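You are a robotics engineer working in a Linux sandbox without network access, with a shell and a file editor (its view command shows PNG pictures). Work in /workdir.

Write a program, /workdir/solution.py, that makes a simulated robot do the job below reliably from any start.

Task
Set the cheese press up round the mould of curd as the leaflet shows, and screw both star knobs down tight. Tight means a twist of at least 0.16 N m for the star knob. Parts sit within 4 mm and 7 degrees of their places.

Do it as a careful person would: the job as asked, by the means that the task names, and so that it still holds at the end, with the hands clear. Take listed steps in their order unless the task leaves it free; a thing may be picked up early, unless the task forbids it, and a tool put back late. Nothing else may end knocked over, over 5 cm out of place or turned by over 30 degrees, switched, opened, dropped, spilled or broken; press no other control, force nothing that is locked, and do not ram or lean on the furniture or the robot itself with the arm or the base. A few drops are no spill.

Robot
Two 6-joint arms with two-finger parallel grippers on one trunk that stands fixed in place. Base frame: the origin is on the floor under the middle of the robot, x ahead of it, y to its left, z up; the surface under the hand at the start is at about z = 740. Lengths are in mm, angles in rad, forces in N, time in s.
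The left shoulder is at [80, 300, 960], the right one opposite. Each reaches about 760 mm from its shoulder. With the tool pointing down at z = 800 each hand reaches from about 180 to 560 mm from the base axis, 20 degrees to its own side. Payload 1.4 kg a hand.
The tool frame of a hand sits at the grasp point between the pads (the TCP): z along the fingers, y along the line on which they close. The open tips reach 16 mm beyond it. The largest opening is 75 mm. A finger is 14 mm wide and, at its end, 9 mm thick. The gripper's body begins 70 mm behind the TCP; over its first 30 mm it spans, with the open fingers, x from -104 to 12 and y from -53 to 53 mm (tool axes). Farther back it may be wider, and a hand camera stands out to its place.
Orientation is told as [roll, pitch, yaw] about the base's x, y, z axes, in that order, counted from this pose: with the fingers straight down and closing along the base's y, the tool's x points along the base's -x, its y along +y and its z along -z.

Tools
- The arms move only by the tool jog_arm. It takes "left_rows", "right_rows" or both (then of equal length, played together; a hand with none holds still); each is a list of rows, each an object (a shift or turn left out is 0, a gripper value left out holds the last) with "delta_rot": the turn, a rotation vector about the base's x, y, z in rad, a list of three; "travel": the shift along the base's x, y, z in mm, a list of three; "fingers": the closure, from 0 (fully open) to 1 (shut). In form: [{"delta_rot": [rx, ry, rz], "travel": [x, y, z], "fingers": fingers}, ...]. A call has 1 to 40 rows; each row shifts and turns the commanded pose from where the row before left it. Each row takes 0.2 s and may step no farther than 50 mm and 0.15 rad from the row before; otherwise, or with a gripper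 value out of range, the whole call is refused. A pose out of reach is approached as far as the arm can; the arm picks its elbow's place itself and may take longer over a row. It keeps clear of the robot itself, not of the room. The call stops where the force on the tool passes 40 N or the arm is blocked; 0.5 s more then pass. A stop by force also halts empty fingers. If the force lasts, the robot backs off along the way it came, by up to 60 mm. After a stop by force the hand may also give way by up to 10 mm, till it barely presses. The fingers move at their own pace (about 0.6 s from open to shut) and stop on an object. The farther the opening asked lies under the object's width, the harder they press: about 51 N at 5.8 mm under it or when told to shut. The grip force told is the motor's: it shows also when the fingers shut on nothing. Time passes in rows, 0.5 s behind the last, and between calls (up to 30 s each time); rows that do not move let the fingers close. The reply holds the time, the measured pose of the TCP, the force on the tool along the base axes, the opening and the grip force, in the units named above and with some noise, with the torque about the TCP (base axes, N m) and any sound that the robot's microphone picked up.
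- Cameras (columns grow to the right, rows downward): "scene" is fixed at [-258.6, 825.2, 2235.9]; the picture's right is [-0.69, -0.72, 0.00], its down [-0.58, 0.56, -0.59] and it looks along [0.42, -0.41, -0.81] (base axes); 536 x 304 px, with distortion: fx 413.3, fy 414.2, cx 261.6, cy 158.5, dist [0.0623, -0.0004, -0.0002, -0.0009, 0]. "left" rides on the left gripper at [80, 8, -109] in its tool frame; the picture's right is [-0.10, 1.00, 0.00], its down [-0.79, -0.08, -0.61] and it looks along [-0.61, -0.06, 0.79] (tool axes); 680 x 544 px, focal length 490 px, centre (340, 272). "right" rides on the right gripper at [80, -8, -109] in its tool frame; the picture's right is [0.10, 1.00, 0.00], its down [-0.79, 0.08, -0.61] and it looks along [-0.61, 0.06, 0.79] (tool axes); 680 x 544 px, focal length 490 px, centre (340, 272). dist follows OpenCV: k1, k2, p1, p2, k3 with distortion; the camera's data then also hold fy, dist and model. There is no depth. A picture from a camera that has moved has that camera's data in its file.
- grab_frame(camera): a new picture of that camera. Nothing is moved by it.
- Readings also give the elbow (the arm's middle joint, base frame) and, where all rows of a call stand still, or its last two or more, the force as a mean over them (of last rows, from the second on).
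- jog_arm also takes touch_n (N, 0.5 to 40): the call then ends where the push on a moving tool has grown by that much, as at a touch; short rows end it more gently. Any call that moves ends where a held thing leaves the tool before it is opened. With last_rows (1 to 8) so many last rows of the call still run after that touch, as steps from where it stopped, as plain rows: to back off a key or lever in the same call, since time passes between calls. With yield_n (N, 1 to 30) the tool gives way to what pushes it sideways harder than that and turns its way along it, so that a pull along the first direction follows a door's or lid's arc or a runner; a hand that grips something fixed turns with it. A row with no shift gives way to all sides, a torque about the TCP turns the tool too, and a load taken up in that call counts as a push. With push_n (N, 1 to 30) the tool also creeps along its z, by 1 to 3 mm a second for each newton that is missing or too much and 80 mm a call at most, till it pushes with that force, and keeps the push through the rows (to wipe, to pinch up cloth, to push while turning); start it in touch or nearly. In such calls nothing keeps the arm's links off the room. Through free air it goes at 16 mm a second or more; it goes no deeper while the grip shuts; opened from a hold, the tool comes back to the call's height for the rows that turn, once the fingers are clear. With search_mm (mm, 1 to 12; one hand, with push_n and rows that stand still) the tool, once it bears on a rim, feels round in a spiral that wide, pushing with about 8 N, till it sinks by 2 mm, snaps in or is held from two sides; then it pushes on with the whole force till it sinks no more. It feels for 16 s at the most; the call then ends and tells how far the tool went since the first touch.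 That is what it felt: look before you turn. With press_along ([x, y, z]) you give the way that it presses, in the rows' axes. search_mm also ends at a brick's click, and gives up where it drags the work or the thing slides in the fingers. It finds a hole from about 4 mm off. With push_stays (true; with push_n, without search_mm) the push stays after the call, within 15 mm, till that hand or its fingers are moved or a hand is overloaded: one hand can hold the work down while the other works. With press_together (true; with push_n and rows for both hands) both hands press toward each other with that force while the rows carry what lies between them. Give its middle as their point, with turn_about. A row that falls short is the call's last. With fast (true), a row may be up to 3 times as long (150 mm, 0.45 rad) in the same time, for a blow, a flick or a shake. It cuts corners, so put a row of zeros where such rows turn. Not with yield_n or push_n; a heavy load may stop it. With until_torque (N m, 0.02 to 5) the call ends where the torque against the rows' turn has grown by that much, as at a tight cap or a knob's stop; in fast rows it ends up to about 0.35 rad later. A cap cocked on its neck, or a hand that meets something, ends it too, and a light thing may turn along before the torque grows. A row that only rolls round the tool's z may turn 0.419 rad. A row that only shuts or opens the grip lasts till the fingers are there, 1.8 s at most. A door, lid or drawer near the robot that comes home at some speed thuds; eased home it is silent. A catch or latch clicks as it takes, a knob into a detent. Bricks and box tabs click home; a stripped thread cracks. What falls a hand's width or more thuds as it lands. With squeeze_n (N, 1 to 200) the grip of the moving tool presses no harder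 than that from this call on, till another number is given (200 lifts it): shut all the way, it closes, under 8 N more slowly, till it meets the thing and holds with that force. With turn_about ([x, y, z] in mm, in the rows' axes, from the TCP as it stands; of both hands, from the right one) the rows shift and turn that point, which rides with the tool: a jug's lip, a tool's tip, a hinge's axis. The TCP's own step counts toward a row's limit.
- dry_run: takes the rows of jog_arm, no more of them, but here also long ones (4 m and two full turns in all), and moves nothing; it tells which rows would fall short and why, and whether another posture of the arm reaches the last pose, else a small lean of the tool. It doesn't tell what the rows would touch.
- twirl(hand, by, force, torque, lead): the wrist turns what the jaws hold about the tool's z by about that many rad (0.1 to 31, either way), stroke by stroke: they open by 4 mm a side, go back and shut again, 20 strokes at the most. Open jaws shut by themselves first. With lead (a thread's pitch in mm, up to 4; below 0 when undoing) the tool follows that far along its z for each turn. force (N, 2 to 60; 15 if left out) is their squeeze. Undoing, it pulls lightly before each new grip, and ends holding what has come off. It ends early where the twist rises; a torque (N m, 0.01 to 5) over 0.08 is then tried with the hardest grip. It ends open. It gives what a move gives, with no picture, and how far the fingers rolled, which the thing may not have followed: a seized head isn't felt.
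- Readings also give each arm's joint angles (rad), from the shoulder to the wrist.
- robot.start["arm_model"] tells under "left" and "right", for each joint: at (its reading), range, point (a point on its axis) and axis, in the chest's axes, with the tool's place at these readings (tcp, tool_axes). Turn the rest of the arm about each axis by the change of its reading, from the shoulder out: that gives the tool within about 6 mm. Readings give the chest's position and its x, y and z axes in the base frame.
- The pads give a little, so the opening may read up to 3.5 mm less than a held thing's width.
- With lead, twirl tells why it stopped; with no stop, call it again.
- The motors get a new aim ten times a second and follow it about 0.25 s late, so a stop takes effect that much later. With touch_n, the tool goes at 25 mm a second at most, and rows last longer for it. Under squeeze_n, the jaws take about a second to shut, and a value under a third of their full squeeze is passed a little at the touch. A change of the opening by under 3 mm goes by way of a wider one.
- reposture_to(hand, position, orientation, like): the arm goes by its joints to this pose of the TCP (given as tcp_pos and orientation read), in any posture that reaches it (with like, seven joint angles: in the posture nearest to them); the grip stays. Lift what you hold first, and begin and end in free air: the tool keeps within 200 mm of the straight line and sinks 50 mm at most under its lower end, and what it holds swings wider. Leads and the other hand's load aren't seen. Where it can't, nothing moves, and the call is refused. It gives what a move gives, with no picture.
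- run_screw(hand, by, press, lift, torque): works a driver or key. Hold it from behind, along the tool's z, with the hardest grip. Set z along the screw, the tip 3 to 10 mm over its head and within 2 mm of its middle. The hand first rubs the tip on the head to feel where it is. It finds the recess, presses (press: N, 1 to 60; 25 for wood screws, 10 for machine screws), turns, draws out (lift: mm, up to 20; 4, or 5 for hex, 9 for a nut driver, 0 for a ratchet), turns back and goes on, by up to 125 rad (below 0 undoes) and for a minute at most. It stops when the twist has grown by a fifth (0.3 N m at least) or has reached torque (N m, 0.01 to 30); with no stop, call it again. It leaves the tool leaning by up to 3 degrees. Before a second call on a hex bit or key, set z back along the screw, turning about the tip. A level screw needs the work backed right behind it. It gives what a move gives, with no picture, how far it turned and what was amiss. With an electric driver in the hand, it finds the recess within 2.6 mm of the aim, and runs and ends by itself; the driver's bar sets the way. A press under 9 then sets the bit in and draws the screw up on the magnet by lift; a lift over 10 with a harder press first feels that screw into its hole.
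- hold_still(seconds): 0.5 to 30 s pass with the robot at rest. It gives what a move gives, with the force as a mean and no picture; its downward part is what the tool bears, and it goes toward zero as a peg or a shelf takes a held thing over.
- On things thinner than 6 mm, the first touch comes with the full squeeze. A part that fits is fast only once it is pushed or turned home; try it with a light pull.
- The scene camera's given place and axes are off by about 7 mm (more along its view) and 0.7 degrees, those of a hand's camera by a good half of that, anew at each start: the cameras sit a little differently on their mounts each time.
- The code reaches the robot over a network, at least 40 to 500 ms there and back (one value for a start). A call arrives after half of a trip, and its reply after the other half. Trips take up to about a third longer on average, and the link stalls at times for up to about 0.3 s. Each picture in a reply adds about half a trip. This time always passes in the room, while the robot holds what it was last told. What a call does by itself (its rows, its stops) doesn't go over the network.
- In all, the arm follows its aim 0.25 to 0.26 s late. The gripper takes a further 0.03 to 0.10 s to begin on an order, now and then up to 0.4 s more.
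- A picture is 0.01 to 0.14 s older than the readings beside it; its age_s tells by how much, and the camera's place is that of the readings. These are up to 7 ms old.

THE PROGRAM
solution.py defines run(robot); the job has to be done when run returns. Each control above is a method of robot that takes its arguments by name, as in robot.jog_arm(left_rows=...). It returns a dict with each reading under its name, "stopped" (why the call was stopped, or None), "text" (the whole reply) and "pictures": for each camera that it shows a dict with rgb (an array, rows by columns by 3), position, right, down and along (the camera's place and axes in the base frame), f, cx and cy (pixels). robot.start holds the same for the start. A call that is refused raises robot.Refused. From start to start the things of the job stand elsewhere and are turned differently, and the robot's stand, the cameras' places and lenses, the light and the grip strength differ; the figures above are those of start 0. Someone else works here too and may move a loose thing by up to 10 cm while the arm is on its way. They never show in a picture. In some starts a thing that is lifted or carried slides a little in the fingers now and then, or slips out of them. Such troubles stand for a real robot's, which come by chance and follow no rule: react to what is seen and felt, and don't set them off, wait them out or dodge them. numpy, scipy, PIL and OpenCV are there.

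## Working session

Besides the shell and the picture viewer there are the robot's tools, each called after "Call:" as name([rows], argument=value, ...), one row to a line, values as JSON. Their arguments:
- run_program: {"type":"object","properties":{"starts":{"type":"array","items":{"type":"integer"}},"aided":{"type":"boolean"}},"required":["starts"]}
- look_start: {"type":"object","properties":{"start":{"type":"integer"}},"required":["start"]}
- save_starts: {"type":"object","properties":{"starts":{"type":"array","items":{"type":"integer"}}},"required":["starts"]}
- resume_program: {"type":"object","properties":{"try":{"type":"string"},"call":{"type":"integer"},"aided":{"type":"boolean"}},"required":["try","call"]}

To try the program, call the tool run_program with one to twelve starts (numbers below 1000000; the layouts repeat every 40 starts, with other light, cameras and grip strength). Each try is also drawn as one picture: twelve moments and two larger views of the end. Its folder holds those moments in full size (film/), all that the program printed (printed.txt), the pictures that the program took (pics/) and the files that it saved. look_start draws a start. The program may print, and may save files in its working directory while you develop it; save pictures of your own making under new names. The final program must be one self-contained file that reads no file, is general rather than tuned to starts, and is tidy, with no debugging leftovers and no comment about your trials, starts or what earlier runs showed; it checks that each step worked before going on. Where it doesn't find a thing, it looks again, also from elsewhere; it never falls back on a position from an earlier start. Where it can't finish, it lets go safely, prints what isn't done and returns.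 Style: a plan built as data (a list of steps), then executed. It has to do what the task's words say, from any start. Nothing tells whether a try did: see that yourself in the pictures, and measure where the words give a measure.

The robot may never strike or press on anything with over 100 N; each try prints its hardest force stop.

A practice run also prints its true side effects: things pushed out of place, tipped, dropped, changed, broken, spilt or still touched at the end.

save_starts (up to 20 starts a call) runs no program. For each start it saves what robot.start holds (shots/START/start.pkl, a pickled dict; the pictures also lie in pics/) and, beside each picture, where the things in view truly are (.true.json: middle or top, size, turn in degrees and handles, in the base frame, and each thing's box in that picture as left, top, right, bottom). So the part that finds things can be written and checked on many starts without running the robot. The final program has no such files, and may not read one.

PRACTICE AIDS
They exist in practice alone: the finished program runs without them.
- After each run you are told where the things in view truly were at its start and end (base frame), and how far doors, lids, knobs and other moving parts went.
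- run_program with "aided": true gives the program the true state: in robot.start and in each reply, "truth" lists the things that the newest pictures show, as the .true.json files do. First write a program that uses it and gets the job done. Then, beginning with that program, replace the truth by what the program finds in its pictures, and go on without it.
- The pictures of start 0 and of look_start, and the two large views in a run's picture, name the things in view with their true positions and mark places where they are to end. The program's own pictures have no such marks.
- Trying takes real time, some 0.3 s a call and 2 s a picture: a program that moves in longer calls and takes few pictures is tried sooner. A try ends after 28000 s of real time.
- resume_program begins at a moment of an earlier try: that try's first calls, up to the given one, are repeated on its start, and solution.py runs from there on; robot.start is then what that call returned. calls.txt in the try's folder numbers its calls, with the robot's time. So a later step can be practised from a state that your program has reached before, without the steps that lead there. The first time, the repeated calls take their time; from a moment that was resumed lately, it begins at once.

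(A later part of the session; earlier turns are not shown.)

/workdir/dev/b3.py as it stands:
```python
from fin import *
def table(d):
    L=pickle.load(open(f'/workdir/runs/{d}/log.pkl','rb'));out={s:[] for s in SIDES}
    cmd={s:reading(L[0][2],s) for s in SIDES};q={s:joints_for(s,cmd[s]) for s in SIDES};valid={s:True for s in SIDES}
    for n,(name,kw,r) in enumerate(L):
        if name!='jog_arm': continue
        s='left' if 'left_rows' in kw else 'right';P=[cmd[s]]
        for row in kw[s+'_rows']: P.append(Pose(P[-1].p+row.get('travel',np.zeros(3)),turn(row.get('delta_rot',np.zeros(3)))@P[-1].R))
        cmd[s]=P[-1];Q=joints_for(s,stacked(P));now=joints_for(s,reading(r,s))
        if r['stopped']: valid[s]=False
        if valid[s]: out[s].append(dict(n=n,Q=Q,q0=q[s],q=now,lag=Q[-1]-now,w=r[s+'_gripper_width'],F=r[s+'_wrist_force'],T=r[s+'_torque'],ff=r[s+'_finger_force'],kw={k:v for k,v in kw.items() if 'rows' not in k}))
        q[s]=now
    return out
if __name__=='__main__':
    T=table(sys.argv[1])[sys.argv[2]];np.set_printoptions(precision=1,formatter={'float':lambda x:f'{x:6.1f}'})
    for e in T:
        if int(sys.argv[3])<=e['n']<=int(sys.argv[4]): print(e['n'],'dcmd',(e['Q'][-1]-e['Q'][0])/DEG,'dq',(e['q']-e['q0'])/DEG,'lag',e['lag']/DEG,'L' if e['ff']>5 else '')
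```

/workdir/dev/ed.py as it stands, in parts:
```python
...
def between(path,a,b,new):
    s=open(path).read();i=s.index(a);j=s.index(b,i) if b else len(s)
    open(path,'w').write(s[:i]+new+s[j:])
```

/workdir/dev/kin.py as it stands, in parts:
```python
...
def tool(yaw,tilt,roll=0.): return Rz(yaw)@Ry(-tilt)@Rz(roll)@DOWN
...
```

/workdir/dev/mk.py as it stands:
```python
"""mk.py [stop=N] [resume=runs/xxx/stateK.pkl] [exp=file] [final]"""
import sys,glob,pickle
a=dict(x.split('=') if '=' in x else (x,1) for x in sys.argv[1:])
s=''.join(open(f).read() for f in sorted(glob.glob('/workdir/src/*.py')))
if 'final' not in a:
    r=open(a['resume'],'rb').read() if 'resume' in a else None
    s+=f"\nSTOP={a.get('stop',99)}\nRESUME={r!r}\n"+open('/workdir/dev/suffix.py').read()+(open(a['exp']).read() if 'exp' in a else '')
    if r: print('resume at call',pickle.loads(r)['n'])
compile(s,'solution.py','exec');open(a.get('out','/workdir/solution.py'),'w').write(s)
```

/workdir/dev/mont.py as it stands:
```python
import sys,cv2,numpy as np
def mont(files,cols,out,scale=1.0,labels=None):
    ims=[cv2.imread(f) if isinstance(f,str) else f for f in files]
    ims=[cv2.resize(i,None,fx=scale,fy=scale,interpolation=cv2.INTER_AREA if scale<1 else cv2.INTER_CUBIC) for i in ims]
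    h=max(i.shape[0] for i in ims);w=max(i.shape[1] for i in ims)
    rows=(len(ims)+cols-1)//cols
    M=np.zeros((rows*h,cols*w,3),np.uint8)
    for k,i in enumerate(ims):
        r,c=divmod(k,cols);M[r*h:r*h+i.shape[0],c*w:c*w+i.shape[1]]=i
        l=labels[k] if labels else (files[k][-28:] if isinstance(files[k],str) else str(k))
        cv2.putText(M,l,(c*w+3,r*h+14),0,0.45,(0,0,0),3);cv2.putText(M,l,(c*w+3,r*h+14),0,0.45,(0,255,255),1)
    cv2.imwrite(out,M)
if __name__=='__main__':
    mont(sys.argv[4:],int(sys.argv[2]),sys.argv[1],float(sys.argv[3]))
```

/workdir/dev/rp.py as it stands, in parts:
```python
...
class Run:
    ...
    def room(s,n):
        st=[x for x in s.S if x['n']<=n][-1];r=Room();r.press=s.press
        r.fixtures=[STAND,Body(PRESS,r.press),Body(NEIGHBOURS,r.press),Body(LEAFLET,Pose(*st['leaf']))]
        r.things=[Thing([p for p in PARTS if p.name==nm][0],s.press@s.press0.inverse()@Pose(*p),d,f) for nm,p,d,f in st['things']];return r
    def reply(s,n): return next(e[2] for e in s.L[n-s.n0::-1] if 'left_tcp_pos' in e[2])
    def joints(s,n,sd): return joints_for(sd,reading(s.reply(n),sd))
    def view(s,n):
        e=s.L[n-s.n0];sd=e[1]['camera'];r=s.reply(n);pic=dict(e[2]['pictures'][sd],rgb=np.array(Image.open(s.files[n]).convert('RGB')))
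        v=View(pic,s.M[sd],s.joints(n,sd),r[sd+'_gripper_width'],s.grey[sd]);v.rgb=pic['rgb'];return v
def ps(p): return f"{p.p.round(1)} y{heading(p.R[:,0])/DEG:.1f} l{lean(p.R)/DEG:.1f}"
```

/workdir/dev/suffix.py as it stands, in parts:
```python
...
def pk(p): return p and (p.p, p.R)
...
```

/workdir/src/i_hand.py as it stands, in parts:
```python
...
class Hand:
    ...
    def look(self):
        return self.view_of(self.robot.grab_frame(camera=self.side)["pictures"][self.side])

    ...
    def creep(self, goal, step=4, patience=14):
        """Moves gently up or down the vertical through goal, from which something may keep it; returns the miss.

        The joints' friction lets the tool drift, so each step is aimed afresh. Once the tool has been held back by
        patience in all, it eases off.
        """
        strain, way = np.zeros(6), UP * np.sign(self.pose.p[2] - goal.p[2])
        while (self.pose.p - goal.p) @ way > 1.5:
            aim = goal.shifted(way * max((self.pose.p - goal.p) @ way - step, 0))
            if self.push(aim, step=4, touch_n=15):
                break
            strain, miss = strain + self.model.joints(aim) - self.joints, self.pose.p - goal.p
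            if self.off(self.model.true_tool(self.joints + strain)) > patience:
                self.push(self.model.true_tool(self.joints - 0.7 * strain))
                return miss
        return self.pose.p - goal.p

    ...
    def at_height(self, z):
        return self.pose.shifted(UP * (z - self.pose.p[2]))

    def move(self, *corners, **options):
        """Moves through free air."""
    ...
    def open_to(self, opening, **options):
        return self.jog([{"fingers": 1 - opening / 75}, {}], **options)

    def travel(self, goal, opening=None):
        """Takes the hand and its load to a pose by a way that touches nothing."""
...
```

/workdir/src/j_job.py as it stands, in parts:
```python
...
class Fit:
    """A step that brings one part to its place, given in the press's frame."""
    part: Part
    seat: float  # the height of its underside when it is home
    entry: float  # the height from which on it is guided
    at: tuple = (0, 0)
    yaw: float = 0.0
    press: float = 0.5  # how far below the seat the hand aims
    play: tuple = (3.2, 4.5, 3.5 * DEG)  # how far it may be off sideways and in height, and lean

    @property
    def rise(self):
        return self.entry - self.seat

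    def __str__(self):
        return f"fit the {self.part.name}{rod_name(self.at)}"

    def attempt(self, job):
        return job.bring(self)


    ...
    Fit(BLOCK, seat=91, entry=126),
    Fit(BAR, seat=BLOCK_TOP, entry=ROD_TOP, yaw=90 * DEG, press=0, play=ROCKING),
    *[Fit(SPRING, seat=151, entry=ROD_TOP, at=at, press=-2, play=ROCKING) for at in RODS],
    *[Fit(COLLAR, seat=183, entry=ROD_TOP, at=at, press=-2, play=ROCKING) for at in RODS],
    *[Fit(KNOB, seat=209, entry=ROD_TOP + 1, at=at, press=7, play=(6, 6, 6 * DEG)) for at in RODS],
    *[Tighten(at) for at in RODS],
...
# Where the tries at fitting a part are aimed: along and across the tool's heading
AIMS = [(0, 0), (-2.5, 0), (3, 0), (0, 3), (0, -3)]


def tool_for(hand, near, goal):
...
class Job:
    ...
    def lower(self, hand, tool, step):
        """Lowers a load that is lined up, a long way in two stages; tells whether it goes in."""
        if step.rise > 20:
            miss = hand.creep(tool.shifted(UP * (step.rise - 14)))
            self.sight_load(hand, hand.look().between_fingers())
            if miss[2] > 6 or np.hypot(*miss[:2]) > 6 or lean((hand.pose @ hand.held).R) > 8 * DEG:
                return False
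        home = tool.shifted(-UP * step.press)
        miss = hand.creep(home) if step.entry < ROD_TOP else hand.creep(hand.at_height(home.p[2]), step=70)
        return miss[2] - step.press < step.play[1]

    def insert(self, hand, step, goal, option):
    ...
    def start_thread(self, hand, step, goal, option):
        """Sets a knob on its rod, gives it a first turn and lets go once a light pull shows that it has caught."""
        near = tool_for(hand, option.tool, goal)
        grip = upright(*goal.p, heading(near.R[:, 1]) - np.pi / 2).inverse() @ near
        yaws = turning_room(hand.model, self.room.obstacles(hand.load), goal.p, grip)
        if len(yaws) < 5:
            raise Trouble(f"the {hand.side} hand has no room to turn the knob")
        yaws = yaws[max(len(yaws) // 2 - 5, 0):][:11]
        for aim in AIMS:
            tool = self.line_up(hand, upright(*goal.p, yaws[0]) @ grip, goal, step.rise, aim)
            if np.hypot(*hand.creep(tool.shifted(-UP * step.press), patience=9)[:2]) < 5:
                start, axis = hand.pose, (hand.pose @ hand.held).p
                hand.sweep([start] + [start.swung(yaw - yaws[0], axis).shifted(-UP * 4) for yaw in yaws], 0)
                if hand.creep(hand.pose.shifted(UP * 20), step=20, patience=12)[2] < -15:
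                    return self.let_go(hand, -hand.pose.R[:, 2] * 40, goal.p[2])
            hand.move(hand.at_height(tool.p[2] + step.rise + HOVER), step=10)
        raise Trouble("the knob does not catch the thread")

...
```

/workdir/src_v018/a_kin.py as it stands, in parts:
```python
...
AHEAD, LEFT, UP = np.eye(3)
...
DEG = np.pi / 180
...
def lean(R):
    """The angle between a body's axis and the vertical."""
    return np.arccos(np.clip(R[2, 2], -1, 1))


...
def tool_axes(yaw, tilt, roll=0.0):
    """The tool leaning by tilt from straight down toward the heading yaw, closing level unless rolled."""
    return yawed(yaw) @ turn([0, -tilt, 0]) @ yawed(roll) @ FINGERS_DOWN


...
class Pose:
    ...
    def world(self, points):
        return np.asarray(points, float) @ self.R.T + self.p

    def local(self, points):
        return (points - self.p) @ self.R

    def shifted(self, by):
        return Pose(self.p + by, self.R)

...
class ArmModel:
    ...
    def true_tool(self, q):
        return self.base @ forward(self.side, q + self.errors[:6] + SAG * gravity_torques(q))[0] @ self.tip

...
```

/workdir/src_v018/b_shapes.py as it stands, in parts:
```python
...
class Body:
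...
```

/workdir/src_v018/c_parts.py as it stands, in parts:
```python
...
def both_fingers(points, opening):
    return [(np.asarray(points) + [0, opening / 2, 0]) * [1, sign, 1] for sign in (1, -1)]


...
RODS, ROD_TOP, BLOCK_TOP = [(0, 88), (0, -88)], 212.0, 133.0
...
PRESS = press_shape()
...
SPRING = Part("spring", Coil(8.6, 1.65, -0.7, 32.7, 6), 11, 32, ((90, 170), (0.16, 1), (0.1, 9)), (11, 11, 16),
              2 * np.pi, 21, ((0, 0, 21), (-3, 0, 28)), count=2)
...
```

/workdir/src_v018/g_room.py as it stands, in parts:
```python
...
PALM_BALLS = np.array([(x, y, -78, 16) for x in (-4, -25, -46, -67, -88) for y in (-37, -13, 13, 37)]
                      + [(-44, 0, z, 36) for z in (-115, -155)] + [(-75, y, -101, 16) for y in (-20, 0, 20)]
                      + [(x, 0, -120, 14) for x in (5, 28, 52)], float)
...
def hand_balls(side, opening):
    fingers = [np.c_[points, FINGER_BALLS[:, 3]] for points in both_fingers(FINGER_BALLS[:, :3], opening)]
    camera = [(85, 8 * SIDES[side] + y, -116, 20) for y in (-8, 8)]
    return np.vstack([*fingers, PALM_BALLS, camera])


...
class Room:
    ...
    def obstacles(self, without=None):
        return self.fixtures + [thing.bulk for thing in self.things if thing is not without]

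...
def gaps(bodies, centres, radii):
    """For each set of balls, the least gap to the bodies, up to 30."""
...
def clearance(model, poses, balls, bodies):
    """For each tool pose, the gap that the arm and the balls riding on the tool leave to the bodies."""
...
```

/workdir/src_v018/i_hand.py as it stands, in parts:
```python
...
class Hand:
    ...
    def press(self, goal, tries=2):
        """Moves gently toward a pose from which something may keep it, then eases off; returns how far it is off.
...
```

View /workdir/dev/m1.png

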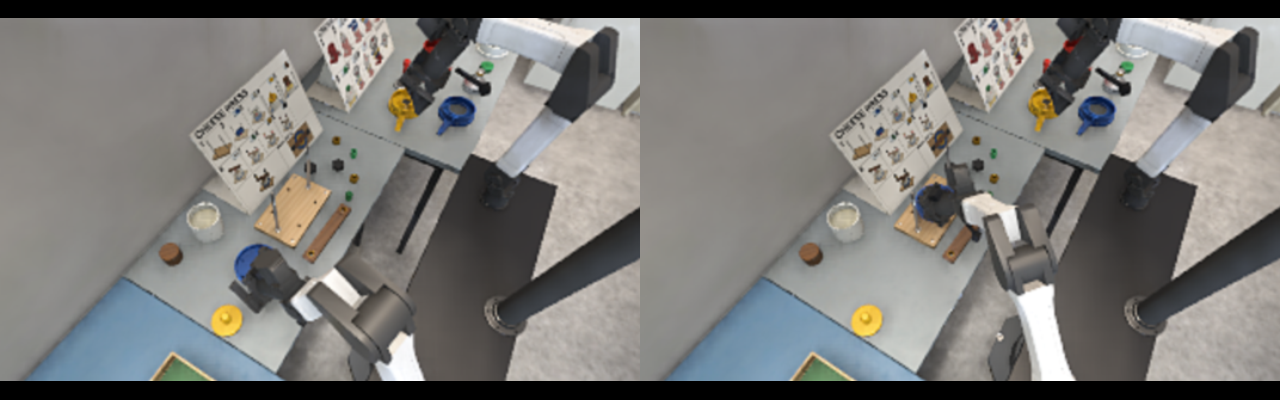

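```bash
cd /workdir/dev; python b3.py 020_start58 left 53 101; cat rp.py
```

```text
53 dcmd [  -0.0   -5.3   -0.1    5.3   -0.0   -0.0] dq [  -0.1   -4.5    0.1    6.1   -0.1   -0.5] lag [  -0.3   -0.6   -0.4   -0.7   -0.3   -0.0] L
55 dcmd [  29.4   12.2  -36.1   34.8   31.9   29.0] dq [  29.6   10.9  -35.5   35.7   32.7   28.9] lag [  -0.4    0.7   -1.0   -1.7   -1.1    0.1] L
56 dcmd [  -0.2    1.2   -0.8   -0.3   -1.8    1.2] dq [   0.1    0.6   -1.1    0.9   -0.0    1.5] lag [  -0.7    1.3   -0.7   -2.8   -2.9   -0.2] L
57 dcmd [  -0.2    0.6    0.2   -1.1   -1.8   -0.3] dq [   0.0    0.1   -0.1   -0.1   -0.0    0.3] lag [  -0.9    1.8   -0.5   -3.7   -4.6   -0.7] L
59 dcmd [  -0.3    0.5   -0.2   -0.5   -2.0   -0.4] dq [  -0.9    2.3   -0.8   -2.9   -5.9   -0.7] lag [  -0.3   -0.1    0.1   -1.4   -0.8   -0.4] L
61 dcmd [   0.6   -2.0    1.0    1.8    3.8    0.1] dq [   0.4   -1.3    1.3    0.9    2.3   -0.6] lag [  -0.1   -0.7   -0.2   -0.5    0.7    0.3] L
62 dcmd [   0.2   -0.6   -0.4    1.0    1.5    0.8] dq [   0.3   -0.3   -0.2    1.3    1.1    0.6] lag [  -0.2   -1.0   -0.4   -0.9    1.0    0.4] L
63 dcmd [  -0.1    0.5    0.1   -1.5    0.3    0.2] dq [  -0.0    0.1    0.2   -0.8    0.2    0.4] lag [  -0.3   -0.6   -0.5   -1.6    1.2    0.3] L
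64 dcmd [  -0.1    0.4   -0.1   -0.7    0.1   -0.2] dq [   0.1    0.2   -0.2   -0.4    0.6    0.1] lag [  -0.5   -0.4   -0.4   -1.9    0.7    0.0] L
65 dcmd [  -0.1    0.2    0.1   -0.3   -0.5   -0.2] dq [  -0.0   -0.0    0.1   -0.3   -0.2   -0.3] lag [  -0.6   -0.2   -0.3   -1.8    0.4    0.1] L
66 dcmd [  -0.1    0.2    0.0    0.0   -0.2    0.1] dq [  -0.1    0.2   -0.1   -0.6   -0.1    0.1] lag [  -0.6   -0.2   -0.2   -1.1    0.3    0.1] L
67 dcmd [  -0.0   -0.0    0.2    0.7   -0.2   -0.0] dq [  -0.0    0.1   -0.0   -0.2    0.1   -0.0] lag [  -0.6   -0.3   -0.0   -0.2    0.1    0.1] L
68 dcmd [  -0.0   -0.1    0.2    0.9   -0.2    0.0] dq [  -0.0   -0.0    0.1    0.5   -0.4   -0.2] lag [  -0.6   -0.5    0.0    0.2    0.2    0.4] L
70 dcmd [  -0.2    0.3    0.4   -0.5   -0.1    0.3] dq [  -0.0    0.0    0.1   -0.0   -0.2    0.1] lag [  -0.8   -0.2    0.3   -0.3    0.3    0.6] L
71 dcmd [  -0.1    0.4    0.3   -0.6    0.1    0.2] dq [  -0.0    0.0    0.3   -0.9   -0.0   -0.0] lag [  -0.9    0.2    0.3    0.0    0.4    0.9] L
72 dcmd [  -0.1    0.4   -0.0    0.2    0.1    0.2] dq [  -0.0    0.4   -0.4    0.4   -0.1    0.3] lag [  -1.0    0.2    0.7   -0.2    0.6    0.8] L
73 dcmd [  -0.1    0.3    0.4   -0.6    0.2   -0.1] dq [  -0.0    0.1    0.6   -1.4   -0.1   -0.3] lag [  -1.0    0.4    0.5    0.6    0.8    0.9] L
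74 dcmd [   0.3   -0.7   -0.3   -0.3   -0.4   -0.3] dq [   0.1    0.0   -0.2    0.6    0.0   -0.1] lag [  -0.8   -0.3    0.5   -0.3    0.4    0.6] L
75 dcmd [  -0.0   -1.5   -0.5    2.0   -0.0   -0.0] dq [  -0.0   -0.4   -0.3    1.8   -0.3   -0.1] lag [  -0.8   -1.4    0.3   -0.1    0.7    0.7] L
76 dcmd [   0.0   -1.1   -0.3    0.2    0.3    0.1] dq [   0.0   -1.0   -0.0    1.4    0.1    0.4] lag [  -0.8   -1.4    0.0   -1.3    0.9    0.3] L
77 dcmd [   0.2   -0.4    0.7   -1.0    0.7    0.2] dq [   0.0   -0.3    0.5   -0.7    0.4    0.2] lag [  -0.6   -1.5    0.2   -1.6    1.2    0.3] L
79 dcmd [   0.1    0.3    0.3   -1.0    0.1   -0.1] dq [   0.0   -0.0    0.5   -1.0    0.1    0.1] lag [  -0.6   -1.2    0.1   -1.6    1.1    0.1] L
80 dcmd [   0.0    0.4   -0.2   -0.0   -0.0   -0.1] dq [   0.0   -0.0   -0.1    0.3   -0.0   -0.1] lag [  -0.6   -0.8    0.0   -1.9    1.1    0.1] L
81 dcmd [   0.0    0.4   -0.0   -0.3   -0.0   -0.0] dq [   0.0    0.1    0.0   -0.1    0.0   -0.0] lag [  -0.6   -0.5    0.0   -2.1    1.1    0.0] L
82 dcmd [  -0.0    0.3   -0.0   -0.2   -0.0   -0.0] dq [   0.0    0.1   -0.0   -0.2    0.2    0.0] lag [  -0.6   -0.2   -0.0   -2.0    0.9   -0.0] L
83 dcmd [  -0.0    0.2   -0.0    0.1   -0.2   -0.1] dq [  -0.0    0.2    0.1   -0.7   -0.1   -0.4] lag [  -0.7   -0.1   -0.1   -1.2    0.8    0.3] L
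84 dcmd [  -0.0    0.1   -0.1    0.8   -0.1    0.4] dq [   0.0    0.0   -0.1    0.3    0.1    0.3] lag [  -0.7   -0.1   -0.2   -0.7    0.6    0.4] L
85 dcmd [  -0.0    0.1   -0.0    0.5   -0.2    0.1] dq [  -0.0    0.1   -0.5    1.1   -0.1    0.4] lag [  -0.7   -0.1    0.4   -1.4    0.5    0.1] L
86 dcmd [   0.0    0.0    0.5   -0.6   -0.1   -0.3] dq [   0.0    0.1    0.5   -0.8    0.0   -0.1] lag [  -0.7   -0.1    0.3   -1.2    0.4   -0.1] L
88 dcmd [  -0.1    0.5   -0.0   -0.4   -0.2   -0.2] dq [  -0.1    0.2    0.5   -1.2   -0.1   -0.7] lag [  -0.7    0.2   -0.2   -0.4    0.3    0.4] L
89 dcmd [  -0.0    0.6   -0.4    0.5   -0.1    0.5] dq [   0.0    0.6   -0.4    0.7    0.0    0.6] lag [  -0.8    0.2   -0.2   -0.6    0.2    0.3] L
90 dcmd [  -0.0    0.6    0.1   -1.0   -0.1   -0.1] dq [   0.0    0.5   -0.3   -0.2    0.2    0.0] lag [  -0.8    0.3    0.3   -1.5    0.0    0.1] L
91 dcmd [  -0.1    0.4    0.5   -1.1   -0.2   -0.2] dq [   0.0    0.2    0.5   -2.0    0.4   -0.1] lag [  -0.9    0.4    0.2   -0.6   -0.6    0.0] L
92 dcmd [  -0.1    0.2   -0.0    0.8   -0.6   -0.1] dq [  -0.0   -0.0    0.2   -0.2   -0.9    0.0] lag [  -1.0    0.6    0.1    0.4   -0.3   -0.1] L
93 dcmd [  -0.1    0.4   -0.1    0.7    0.3   -0.1] dq [  -0.0    0.2   -0.5    0.8    0.0    0.2] lag [  -1.0    0.9    0.4    0.3   -0.0   -0.3] L
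94 dcmd [   0.2   -0.7   -0.0   -1.0    0.3    0.2] dq [   0.0   -0.0    0.1   -0.5    0.2    0.0] lag [  -0.8    0.1    0.2   -0.2    0.1   -0.2] L
95 dcmd [  -0.0   -2.0   -0.6    2.6   -0.0   -0.0] dq [  -0.1   -0.7   -0.2    2.4   -0.2   -0.1] lag [  -0.8   -1.2   -0.1   -0.1    0.2   -0.1] L
96 dcmd [   0.1   -1.3   -0.5    0.2    0.1    0.1] dq [  -0.0   -1.2   -0.3    1.5   -0.1    0.1] lag [  -0.7   -1.3   -0.2   -1.4    0.5   -0.0] L
97 dcmd [  -0.4    0.3   -0.8   -0.4    0.1   -0.6] dq [  -0.1   -0.0    0.0   -0.1   -0.0   -0.3] lag [  -1.0   -0.9   -1.1   -1.7    0.6   -0.4] L
99 dcmd [  -0.4    0.4   -1.6    0.5    0.1   -0.6] dq [  -0.1    0.1   -1.2    3.0    0.0   -0.1] lag [  -1.4   -0.6   -1.5   -4.2    0.7   -0.9] L
100 dcmd [  -0.4    0.5   -0.5   -2.5    0.1   -0.5] dq [  -1.0    0.5   -1.8   -4.9    0.1   -1.0] lag [  -0.8   -0.7   -0.2   -1.7    0.7   -0.3] L
101 dcmd [   0.6   -0.5    1.7    2.4    0.1    0.5] dq [   0.3   -0.8    1.5   -0.1   -0.2   -0.7] lag [  -0.6   -0.4    0.1    0.8    1.1    0.9] L
"""offline access to a run: from rp import *; R=Run('008'); R.view(53)"""
from fin import *
from PIL import Image
import os
class Run:
    def __init__(s,d):
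        s.d=d if '/' in d else sorted(glob.glob(f'/workdir/runs/{d}*'))[-1];s.L=pickle.load(open(s.d+'/log.pkl','rb'))
        S=[pickle.load(open(f,'rb')) for f in glob.glob(s.d+'/state*.pkl')];g={}
        exec([l for l in open(s.d+'/solution.py') if l.startswith('RESUME=')][0],g);s.n0=0
        if g['RESUME']: S.append(pickle.loads(g['RESUME']));s.n0=S[-1]['n']
        s.S=S=sorted(S,key=lambda x:x['n'])
        own=[i+s.n0 for i,e in enumerate(s.L) if e[0]=='grab_frame'];F=sorted(glob.glob(s.d+'/pics/*.png'),key=lambda f:int(f.split('/')[-1].split('_')[0]))
        s.files=dict(zip(own[::-1],F[::-1]));s.M={};s.grey={}
        if S:
            st=S[0]
            s.press=s.press0=Pose(*st['press'])
            for sd,(q,e,g) in st['hands'].items(): s.M[sd]=ArmModel(sd);s.M[sd].set_errors(np.r_[e,np.zeros(20-len(e))]);s.grey[sd]=g
            if len(e)<20: s.recal()
    def recal(s):
        f=s.d+'/recal.pkl'
        if not os.path.exists(f):
            S=[]
            for sd in SIDES:
                ns=[n for n in sorted(s.files) if s.L[n][1]['camera']==sd and n<24];k=0
                for n in ns:
                    v=s.view(n);x=sight_press(v,s.press)
                    if x and k<5: S.append(x);k+=1
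                S+=[x for x in (sight_fingers(s.view(n)) for n in ns[:3]) if x][:2]
            p,ms=calibrate(list(s.M.values()),S,s.press);pickle.dump((p.p,p.R,{sd:m.errors for sd,m in s.M.items()}),open(f,'wb'))
        p,R,E=pickle.load(open(f,'rb'));s.press=Pose(p,R)
        for sd in SIDES: s.M[sd].set_errors(E[sd])
    def room(s,n):
        st=[x for x in s.S if x['n']<=n][-1];r=Room();r.press=s.press
        r.fixtures=[STAND,Body(PRESS,r.press),Body(NEIGHBOURS,r.press),Body(LEAFLET,Pose(*st['leaf']))]
        r.things=[Thing([p for p in PARTS if p.name==nm][0],s.press@s.press0.inverse()@Pose(*p),d,f) for nm,p,d,f in st['things']];return r
    def reply(s,n): return next(e[2] for e in s.L[n-s.n0::-1] if 'left_tcp_pos' in e[2])
    def joints(s,n,sd): return joints_for(sd,reading(s.reply(n),sd))
    def view(s,n):
        e=s.L[n-s.n0];sd=e[1]['camera'];r=s.reply(n);pic=dict(e[2]['pictures'][sd],rgb=np.array(Image.open(s.files[n]).convert('RGB')))
        v=View(pic,s.M[sd],s.joints(n,sd),r[sd+'_gripper_width'],s.grey[sd]);v.rgb=pic['rgb'];return v
def ps(p): return f"{p.p.round(1)} y{heading(p.R[:,0])/DEG:.1f} l{lean(p.R)/DEG:.1f}"
```

```bash
cd /workdir/dev; cat > b8.py <<'E'
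from rp import *
R=Run(sys.argv[1]);sd=sys.argv[2];M=R.M[sd]
print(ps(R.press))
for n in map(int,sys.argv[3:]):
    t=M.true_tool(R.joints(n,sd));w=R.reply(n)[sd+'_gripper_width'];B=hand_balls(sd,w);room=R.room(n)
    g=np.array([gaps([Body(PRESS,R.press)],t.world(b[:3])[None,None],b[3:])[0] for b in B]);k=g.argmin()
    print(n,t.p,'tilt %.1f'%(lean(-t.R)/DEG),'gap %.1f'%g[k],B[k],'all',clearance(M,[t],B,room.obstacles()[:4]))
    for at in RODS[:1]:
        print('   rod in tool frame',*[t.local(R.press.world([*at,z])).round(0) for z in (60,120,160,190,212)])
E
python b8.py 020_start58 left 55 56 57 59 68 72 73 93 99; python - <<'E'
from rp import *
R=Run('020_start58')
ims=[cv2.resize(R.view(n).rgb[::-1,::-1,::-1],None,fx=1,fy=1) for n in (58,69)]
cv2.imwrite('m1.png',np.hstack(ims))
E
```

```text
[553.4 -54.7 740. ] y0.4 l0.0
55 [533.49   8.74 816.6 ] tilt 53.6 gap 6.7 [-7.  11.1 16.   0. ] all [6.75]
   rod in tool frame [ 1. 20. 29.] [-47.  24.  -7.] [-80.  26. -30.] [-104.   28.  -48.] [-121.   29.  -61.]
56 [534.78   5.99 815.55] tilt 53.4 gap 8.9 [-7.  11.1 16.   0. ] all [8.9]
   rod in tool frame [-0. 23. 28.] [-48.  26.  -8.] [-80.  28. -32.] [-104.   29.  -50.] [-122.   30.  -63.]
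57 [535.19   5.39 815.09] tilt 53.4 gap 9.3 [-7.   11.15 16.    0.  ] all [9.33]
   rod in tool frame [-0. 24. 27.] [-48.  26.  -8.] [-81.  28. -32.] [-105.   29.  -50.] [-122.   30.  -63.]
59 [540.12  -6.78 798.17] tilt 50.9 gap 1.6 [-88.  37. -78.  16.] all [1.55]
   rod in tool frame [-13.  38.  12.] [-59.  37. -26.] [-90.  36. -51.] [-114.   36.  -70.] [-131.   35.  -84.]
68 [536.84   1.59 803.39] tilt 52.6 gap 8.7 [-88.  37. -78.  16.] all [8.72]
   rod in tool frame [-9. 29. 19.] [-57.  30. -18.] [-89.  31. -42.] [-112.   32.  -60.] [-130.   32.  -74.]
72 [537.09   1.31 799.53] tilt 52.4 gap 8.4 [-88.  37. -78.  16.] all [8.36]
   rod in tool frame [-12.  29.  16.] [-60.  30. -21.] [-92.  31. -45.] [-115.   31.  -63.] [-133.   31.  -77.]
73 [537.95   0.78 798.31] tilt 52.8 gap 8.4 [-88.  37. -78.  16.] all [8.39]
   rod in tool frame [-13.  30.  15.] [-61.  30. -22.] [-93.  31. -46.] [-116.   31.  -64.] [-134.   31.  -77.]
93 [535.93   0.35 793.98] tilt 52.4 gap 9.9 [-88.  37. -78.  16.] all [9.87]
   rod in tool frame [-18.  30.  13.] [-65.  30. -23.] [-97.  30. -48.] [-121.   30.  -66.] [-138.   30.  -79.]
99 [530.95   6.63 806.73] tilt 50.4 gap 9.9 [-7.  11.1 16.   0. ] all [9.94]
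   rod in tool frame [-10.  23.  25.] [-56.  26. -14.] [-87.  27. -39.] [-110.   29.  -58.] [-127.   30.  -72.]
```

View /workdir/dev/m1.png

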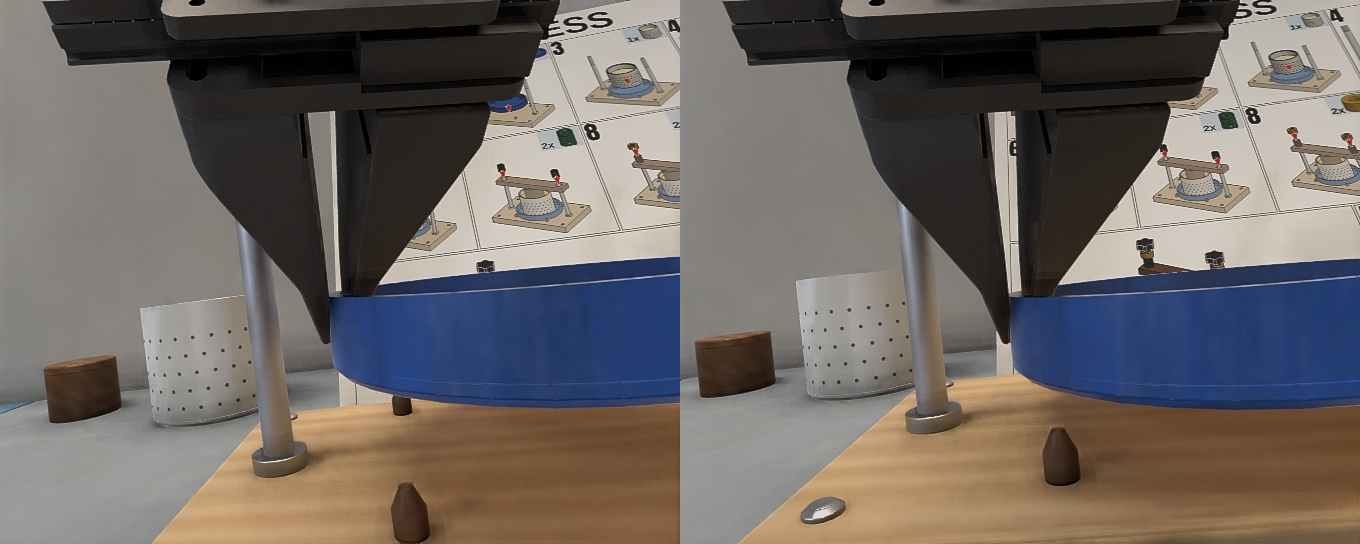

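```bash
cd /workdir; cat > dev/x_photo.py <<'E'

def experiment(job):
    L,R=job.hands['left'],job.hands['right'];out=[]
    L.travel(Pose(np.array([370,130,930.]),tool_axes(0,53*DEG)));L.open_to(4)
    R.travel(Pose(np.array([360,-90,1080.]),tool_axes(75*DEG,45*DEG)),75)
    for yaw,tilt,o in ((0,53,4),(-40,53,4),(-80,53,4),(-80,53,60),(-80,20,4)):
        L.move(Pose(np.array([370,130,930.]),tool_axes(yaw*DEG,tilt*DEG)));L.open_to(o)
        v=R.look();out.append((v.rgb,pk(v.camera),v.focal,v.centre,pk(L.pose),L.opening))
    pickle.dump(out,open('photo.pkl','wb'))
E
python dev/mk.py resume=runs/020_start58/state0.pkl exp=dev/x_photo.py
```

```text
resume at call 43
```

Call:
resume_program(try="020_start58", call=43)

```text
start 58: the program ran to its end; ended at 117 s after 18 calls; force stops 0; side effects: none; picture: runs/021_start58/film.png
truly, at the start (base frame, mm): whey tray middle [544.0, 152.0, 751.0], turned -172.0 degrees; curd mould middle [736.0, 124.0, 779.0], turned -52.0 degrees; press follower middle [527.0, 313.0, 763.0], turned 141.0 degrees; pusher block middle [766.0, 245.0, 761.0], turned -125.0 degrees; pressure bar middle [426.0, -39.0, 749.0], turned -94.0 degrees; press spring middle [429.0, -181.0, 756.0], turned 64.0 degrees; brass collar middle [447.0, -255.0, 748.0], turned -141.0 degrees; press spring middle [493.0, -342.0, 756.0], turned 81.0 degrees; brass collar middle [573.0, -371.0, 748.0], turned 9.0 degrees; star knob middle [586.0, -213.0, 754.0], turned 116.0 degrees; star knob middle [513.0, -269.0, 754.0], turned -3.0 degrees; linen tray middle [388.0, 602.0, 758.0], turned -90.0 degrees; press leaflet middle [743.0, -188.0, 873.0], turned -93.0 degrees; cream spout middle [427.0, -620.0, 757.0],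 turned 100.0 degrees; skim milk spout middle [263.0, -675.0, 757.0], turned 82.0 degrees
truly, at the end (base frame, mm): whey tray middle [544.0, 152.0, 751.0], turned -172.0 degrees; curd mould middle [736.0, 124.0, 779.0], turned -52.0 degrees; press follower middle [527.0, 313.0, 763.0], turned 141.0 degrees; pusher block middle [766.0, 245.0, 761.0], turned -125.0 degrees; pressure bar middle [426.0, -39.0, 749.0], turned -94.0 degrees; press spring middle [429.0, -181.0, 756.0], turned 64.0 degrees; brass collar middle [447.0, -255.0, 748.0], turned -141.0 degrees; press spring middle [493.0, -342.0, 756.0], turned 81.0 degrees; brass collar middle [573.0, -371.0, 748.0], turned 9.0 degrees; star knob middle [586.0, -213.0, 754.0], turned 116.0 degrees; star knob middle [513.0, -269.0, 754.0], turned -3.0 degrees
calls 61 cpu 0 troubles 0
```

```bash
cd /workdir/dev; cat > b9.py <<'E'
from fin import *
ims=[]
for rgb,cam,f,c,t,o in pickle.load(open('../runs/021_start58/photo.pkl','rb')):
    cam,t=Pose(*cam),Pose(*t);z=3
    def pr(P): a=cam.local(P);return f*a[...,:2]/a[...,2:]+c,f/a[...,2]
    m=pr(t.world([-40,0,-50]))[0].round().astype(int)-110
    img=(255*(rgb[:,:,::-1]/255.)**.55).astype(np.uint8)
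    img=cv2.resize(cv2.warpAffine(img,np.array([[1,0,-m[0]],[0,1,-m[1]]],float),(220,220)),None,fx=z,fy=z,interpolation=cv2.INTER_CUBIC)
    B=hand_balls('left',o);U,k=pr(t.world(B[:,:3]));mask=np.zeros(img.shape[:2],np.uint8)
    for u,kk,b in zip(U,k,B): cv2.circle(mask,tuple((((u-m+.5)*z-.5)).round().astype(int).tolist()),int(b[3]*kk*z),1,-1)
    cv2.drawContours(img,cv2.findContours(mask,cv2.RETR_LIST,cv2.CHAIN_APPROX_NONE)[0],-1,(0,0,255),1)
    for p in both_fingers([(-98,25,-53)],o):
        cv2.circle(img,tuple((((pr(t.world(p[0]))[0]-m+.5)*z-.5)).round().astype(int).tolist()),3,(0,255,0),-1)
    ims.append(img[::-1,::-1])
cv2.imwrite('m1.png',np.vstack([np.hstack(ims[:2]),np.hstack(ims[2:4])]))
E
python b9.py
```

```text
(no output)
```

View /workdir/dev/m1.png

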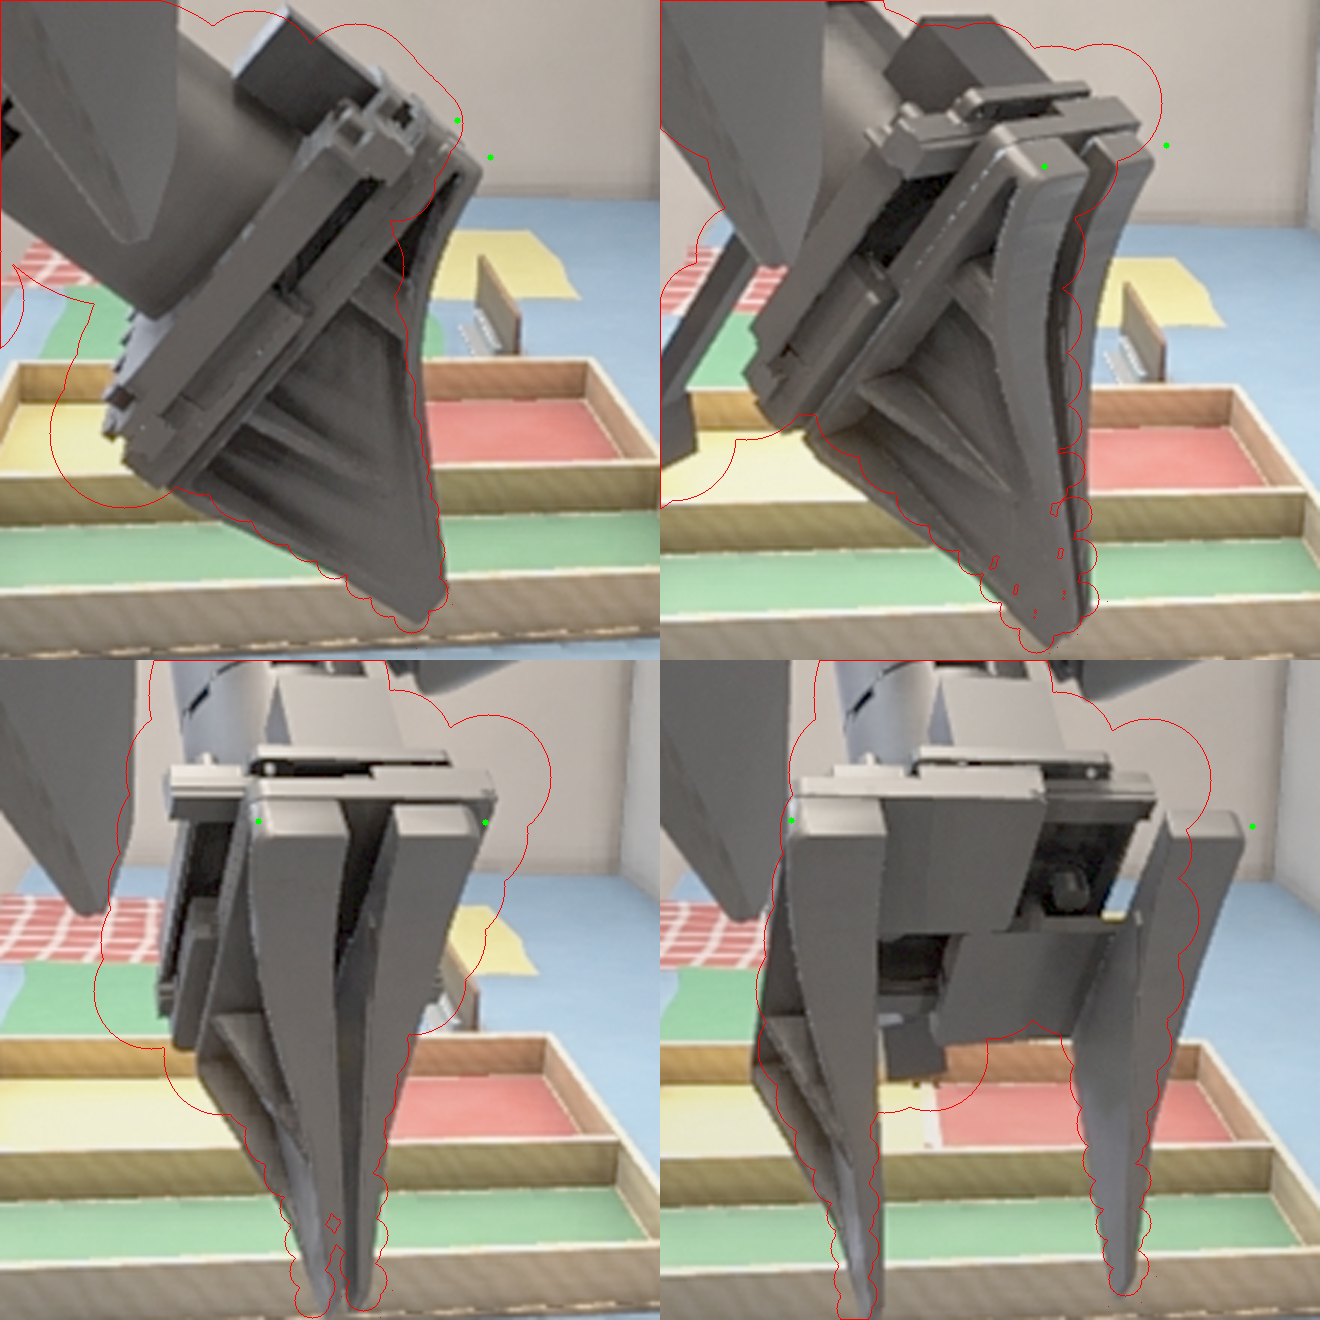

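```bash
cd /workdir; python - <<'E'
from dev.ed import sub, between
between('src/g_room.py','    balls = [(x, y, 16, 0)','        r = thick / 2','''    balls = [(x, y, 16, 0) for x in (-7, 7) for y in (0, 9)] + [(x, y, -55, 4) for x in (4, -94) for y in (6, 21)]
    for z, front, thick in ((11.5, -9, 9), (4, -17, 9), (-4, -24, 9), (-13, -32, 10), (-22, -41, 14), (-32, -54, 17),
                            (-43, -73, 20), (-58, -95, 24)):
''')
E
cd dev; python b9.py; python b8.py 020_start58 left 55 56 57 59 68 72 73 93 99 | grep -v rod
```

```text
[553.4 -54.7 740. ] y0.4 l0.0
55 [533.49   8.74 816.6 ] tilt 53.6 gap 3.6 [-94.   23.1 -55.    4. ] all [3.65]
56 [534.78   5.99 815.55] tilt 53.4 gap 3.2 [-94.   23.1 -55.    4. ] all [3.19]
57 [535.19   5.39 815.09] tilt 53.4 gap 3.1 [-94.    23.15 -55.     4.  ] all [3.06]
59 [540.12  -6.78 798.17] tilt 50.9 gap 1.6 [-88.  37. -78.  16.] all [1.55]
68 [536.84   1.59 803.39] tilt 52.6 gap 2.0 [-94.   23.1 -55.    4. ] all [2.05]
72 [537.09   1.31 799.53] tilt 52.4 gap 1.4 [-94.   23.1 -55.    4. ] all [1.41]
73 [537.95   0.78 798.31] tilt 52.8 gap 1.4 [-94.   23.1 -55.    4. ] all [1.35]
93 [535.93   0.35 793.98] tilt 52.4 gap 2.1 [-94.   23.1 -55.    4. ] all [2.08]
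99 [530.95   6.63 806.73] tilt 50.4 gap 0.8 [-94.   23.1 -55.    4. ] all [0.78]
```

View /workdir/dev/m1.png

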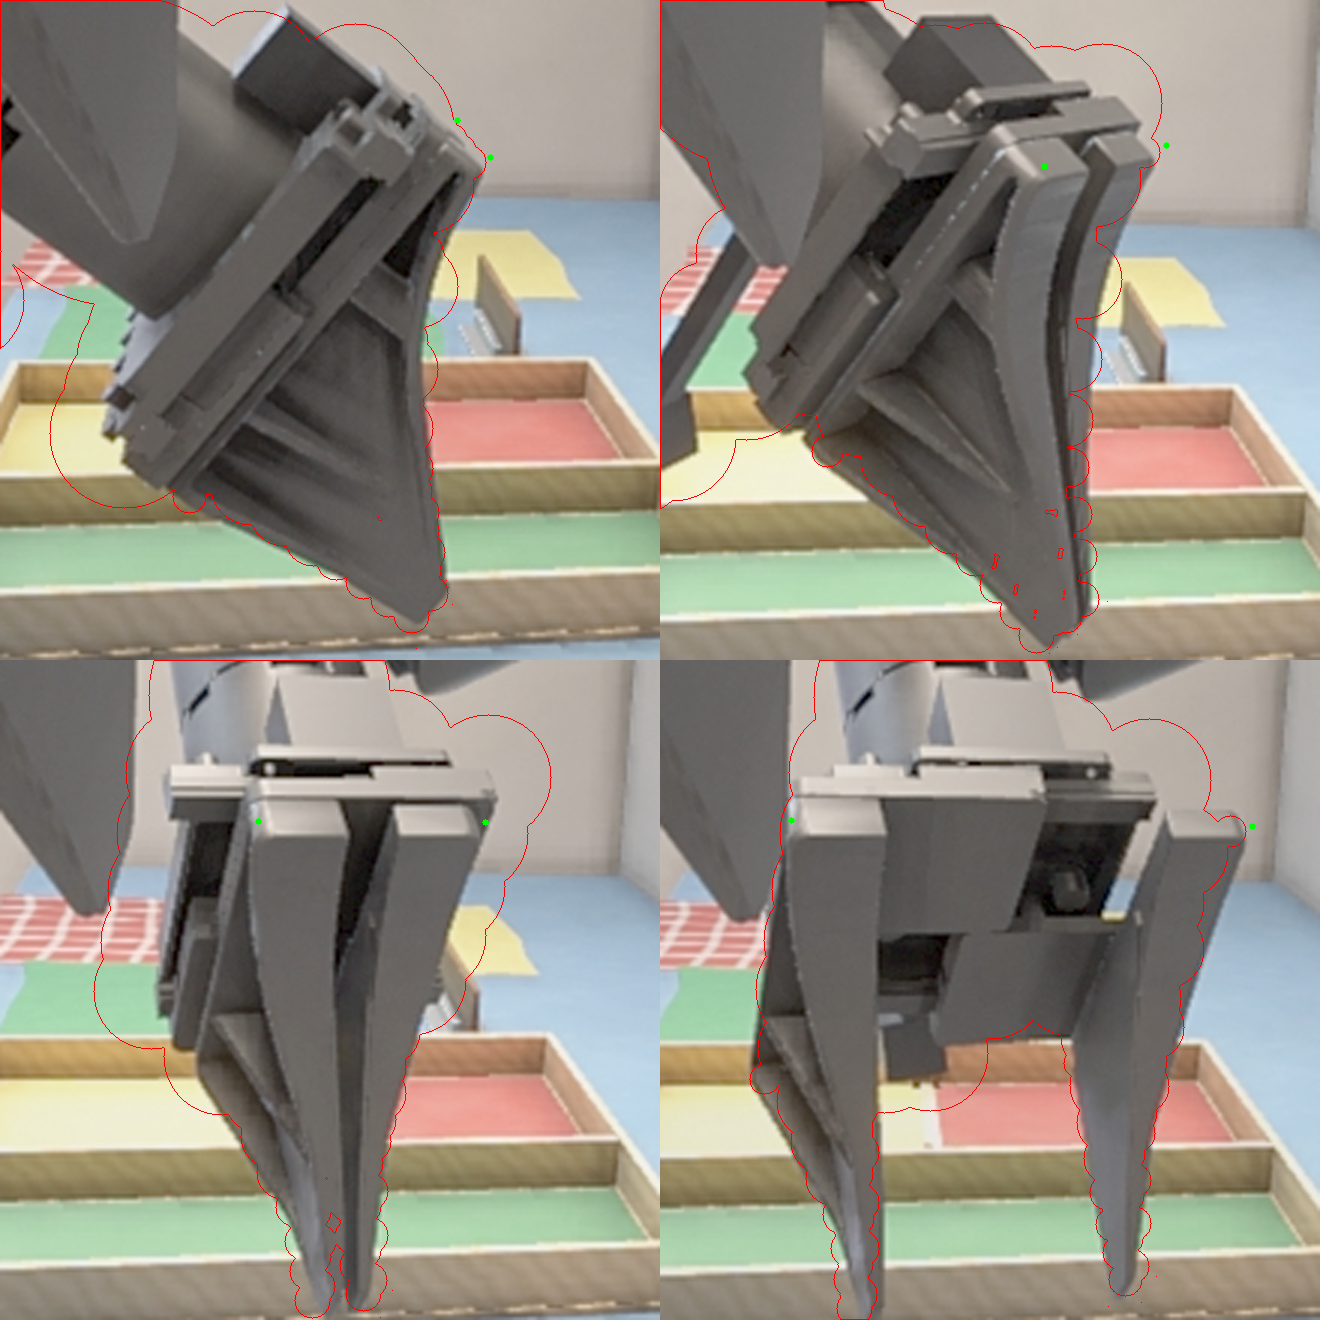

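```bash
cd /workdir; python - <<'E'
from dev.ed import sub, between
sub('src/g_room.py',("[(x, y, -55, 4) for x in (4, -94) for y in (6, 21)]","[(x, y, -56, 6) for x in (2, -95) for y in (8, 21)]"),
("[(-75, y, -101, 16) for y in (-20, 0, 20)]","[(-75, y, -102, 19) for y in (-18, 0, 18)]"))
sub('src/i_hand.py',("@ way - step, 0))","@ way - step, -1))"))
sub('src/j_job.py',
('''    press: float = 0.5  # how far below the seat the hand aims
''',''),
("play: tuple = (3.2, 4.5, 3.5 * DEG)","play: tuple = (3.2, 5.5, 3.5 * DEG)"),
("press=0, ",""),("Fit(SPRING, seat=151, entry=ROD_TOP, at=at, press=-2, ","Fit(SPRING, seat=151, entry=ROD_TOP, at=at, "),
("at=at, press=-2, ","at=at, "),("press=7, ",""),
('''        home = tool.shifted(-UP * step.press)
        miss = hand.creep(home) if step.entry < ROD_TOP else hand.creep(hand.at_height(home.p[2]), step=70)
        return miss[2] - step.press < step.play[1]
''','''        home = tool.shifted(UP * RELEASE)
        miss = hand.creep(home) if step.entry < ROD_TOP else hand.creep(hand.at_height(home.p[2]), step=70)
        return RELEASE + miss[2] < step.play[1]
'''),
("tool.shifted(-UP * step.press), patience=9","tool.shifted(-UP * 7), patience=9"),
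('''AIMS = [(0, 0), (-2.5, 0), (3, 0), (0, 3), (0, -3)]
''','''AIMS = [(0, 0), (-2.5, 0), (3, 0), (0, 3), (0, -3)]
RELEASE = 2.0  # parts are let go this far above their seats, as a hand that bears down pushes them off centre
'''))
E
cat dev/u14.py; cat dev/lays.py | head -30; tail -5 dev/u14a.txt
```

```text
from fin import *
exec(open('dev/lays.py').read())
M={s:ArmModel(s) for s in SIDES}
def test(k,only=None):
    room=layout(k);out=[];t0=time.time()
    for i,step in enumerate(PLAN[:11]):
        part=step.part;goal=room.press@upright(*step.at,step.seat,step.yaw);c=room.loose(part);rise=step.entry-step.seat
        if not c: continue
        th=max(c,key=lambda t:t.pose.p[1]);s=part.name.split()[-1][:4];tried=[]
        for it in range(3 if only is None or i in only else 0):
            lift=max(goal.p[2]+rise+HOVER-th.pose.p[2],10) if np.linalg.norm((th.pose.p-goal.p)[:2])<20 else 27
            ca,end=plan_carry(M,room,th,goal,lift,rise+HOVER,tried)
            if not ca: s+=f' FAIL{th.pose.p[:2]}';break
            grip=grip_pose(*ca.manner[1:]);b=with_load(hand_balls(ca.side,part.width),part,grip.inverse());tried.append(ca.manner)
            r=route(M[ca.side],ca.take.tool.shifted(UP*lift),ca.leave.tool.shifted(UP*(rise+HOVER if end is goal else 16)),b,room.obstacles(th)+[TABLE_TOP])
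            s+=f" {ca.side[0]}{ca.manner[2]/DEG:.0f}/{ca.cost:.1f}"+('' if r else ' NOROUTE');th.pose=ca.leave.tool@grip.inverse()
            if end is goal:break
        th.pose=goal;th.fitted=True
        if only is None or i in only: out.append(s)
    for th in room.things:
        if th.part is KNOB: sd,g,y=plan_strokes(M,room,th);out.append(f'{sd[0]}{len(y)}')
    print(k,room.press.p[:2],'|'.join(out),round(time.time()-t0),flush=True)
if __name__=='__main__':
    only=eval(sys.argv[1])
    for k in map(int,sys.argv[2:]): test(k,only)
import json
KIND=dict(tray=TRAY,mould=MOULD,follower=FOLLOWER,block=BLOCK,bar=BAR,spring=SPRING,collar=COLLAR,knob=KNOB)
def layout(k):
    T={}
    for f in glob.glob(f'/workdir/shots/{k}/**/*.true.json',recursive=True):
        d=json.load(open(f));d=d if isinstance(d,list) else d.get('things',d)
        for t in d: T[(t['name'],tuple(t['centre']))]=t
    N={t['name']:t for t in T.values()}
    for n,o in (('cream spout',(-127,-565)),('linen tray',(-166,657)),('separator leaflet',(143,-675))):
        if n in N: c=np.array(N[n]['centre'][:2])-o
    room=Room();room.press=upright(*c);lf=N.get('press leaflet',dict(centre=c+[190,-150],yaw=-90))
    room.fixtures=[STAND,Body(PRESS,room.press),Body(NEIGHBOURS,room.press),Body(LEAFLET,upright(*lf['centre'][:2],yaw=(lf['yaw']+90)*DEG)@upright(-96.5,0,0)@LEAFLET_LEAN)]
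    room.things=[Thing(KIND[t['name'].split()[-1]],upright(*t['centre'][:2],yaw=t['yaw']*DEG)) for t in T.values() if t['name'].split()[-1] in KIND and t['name'] not in('linen tray','tap block')]
    return room
30 [504.  -5.] tray r35/1.9|r17|l17 4
32 [504. -55.] tray r25/1.7|r17|l17 6
34 [ 504. -105.] tray r25/1.6|r17|l17 5
36 [454.  45.] tray l15/1.9|r17|l17 4
38 [554.  -5.] tray r47/1.9|l17|r17 4
```

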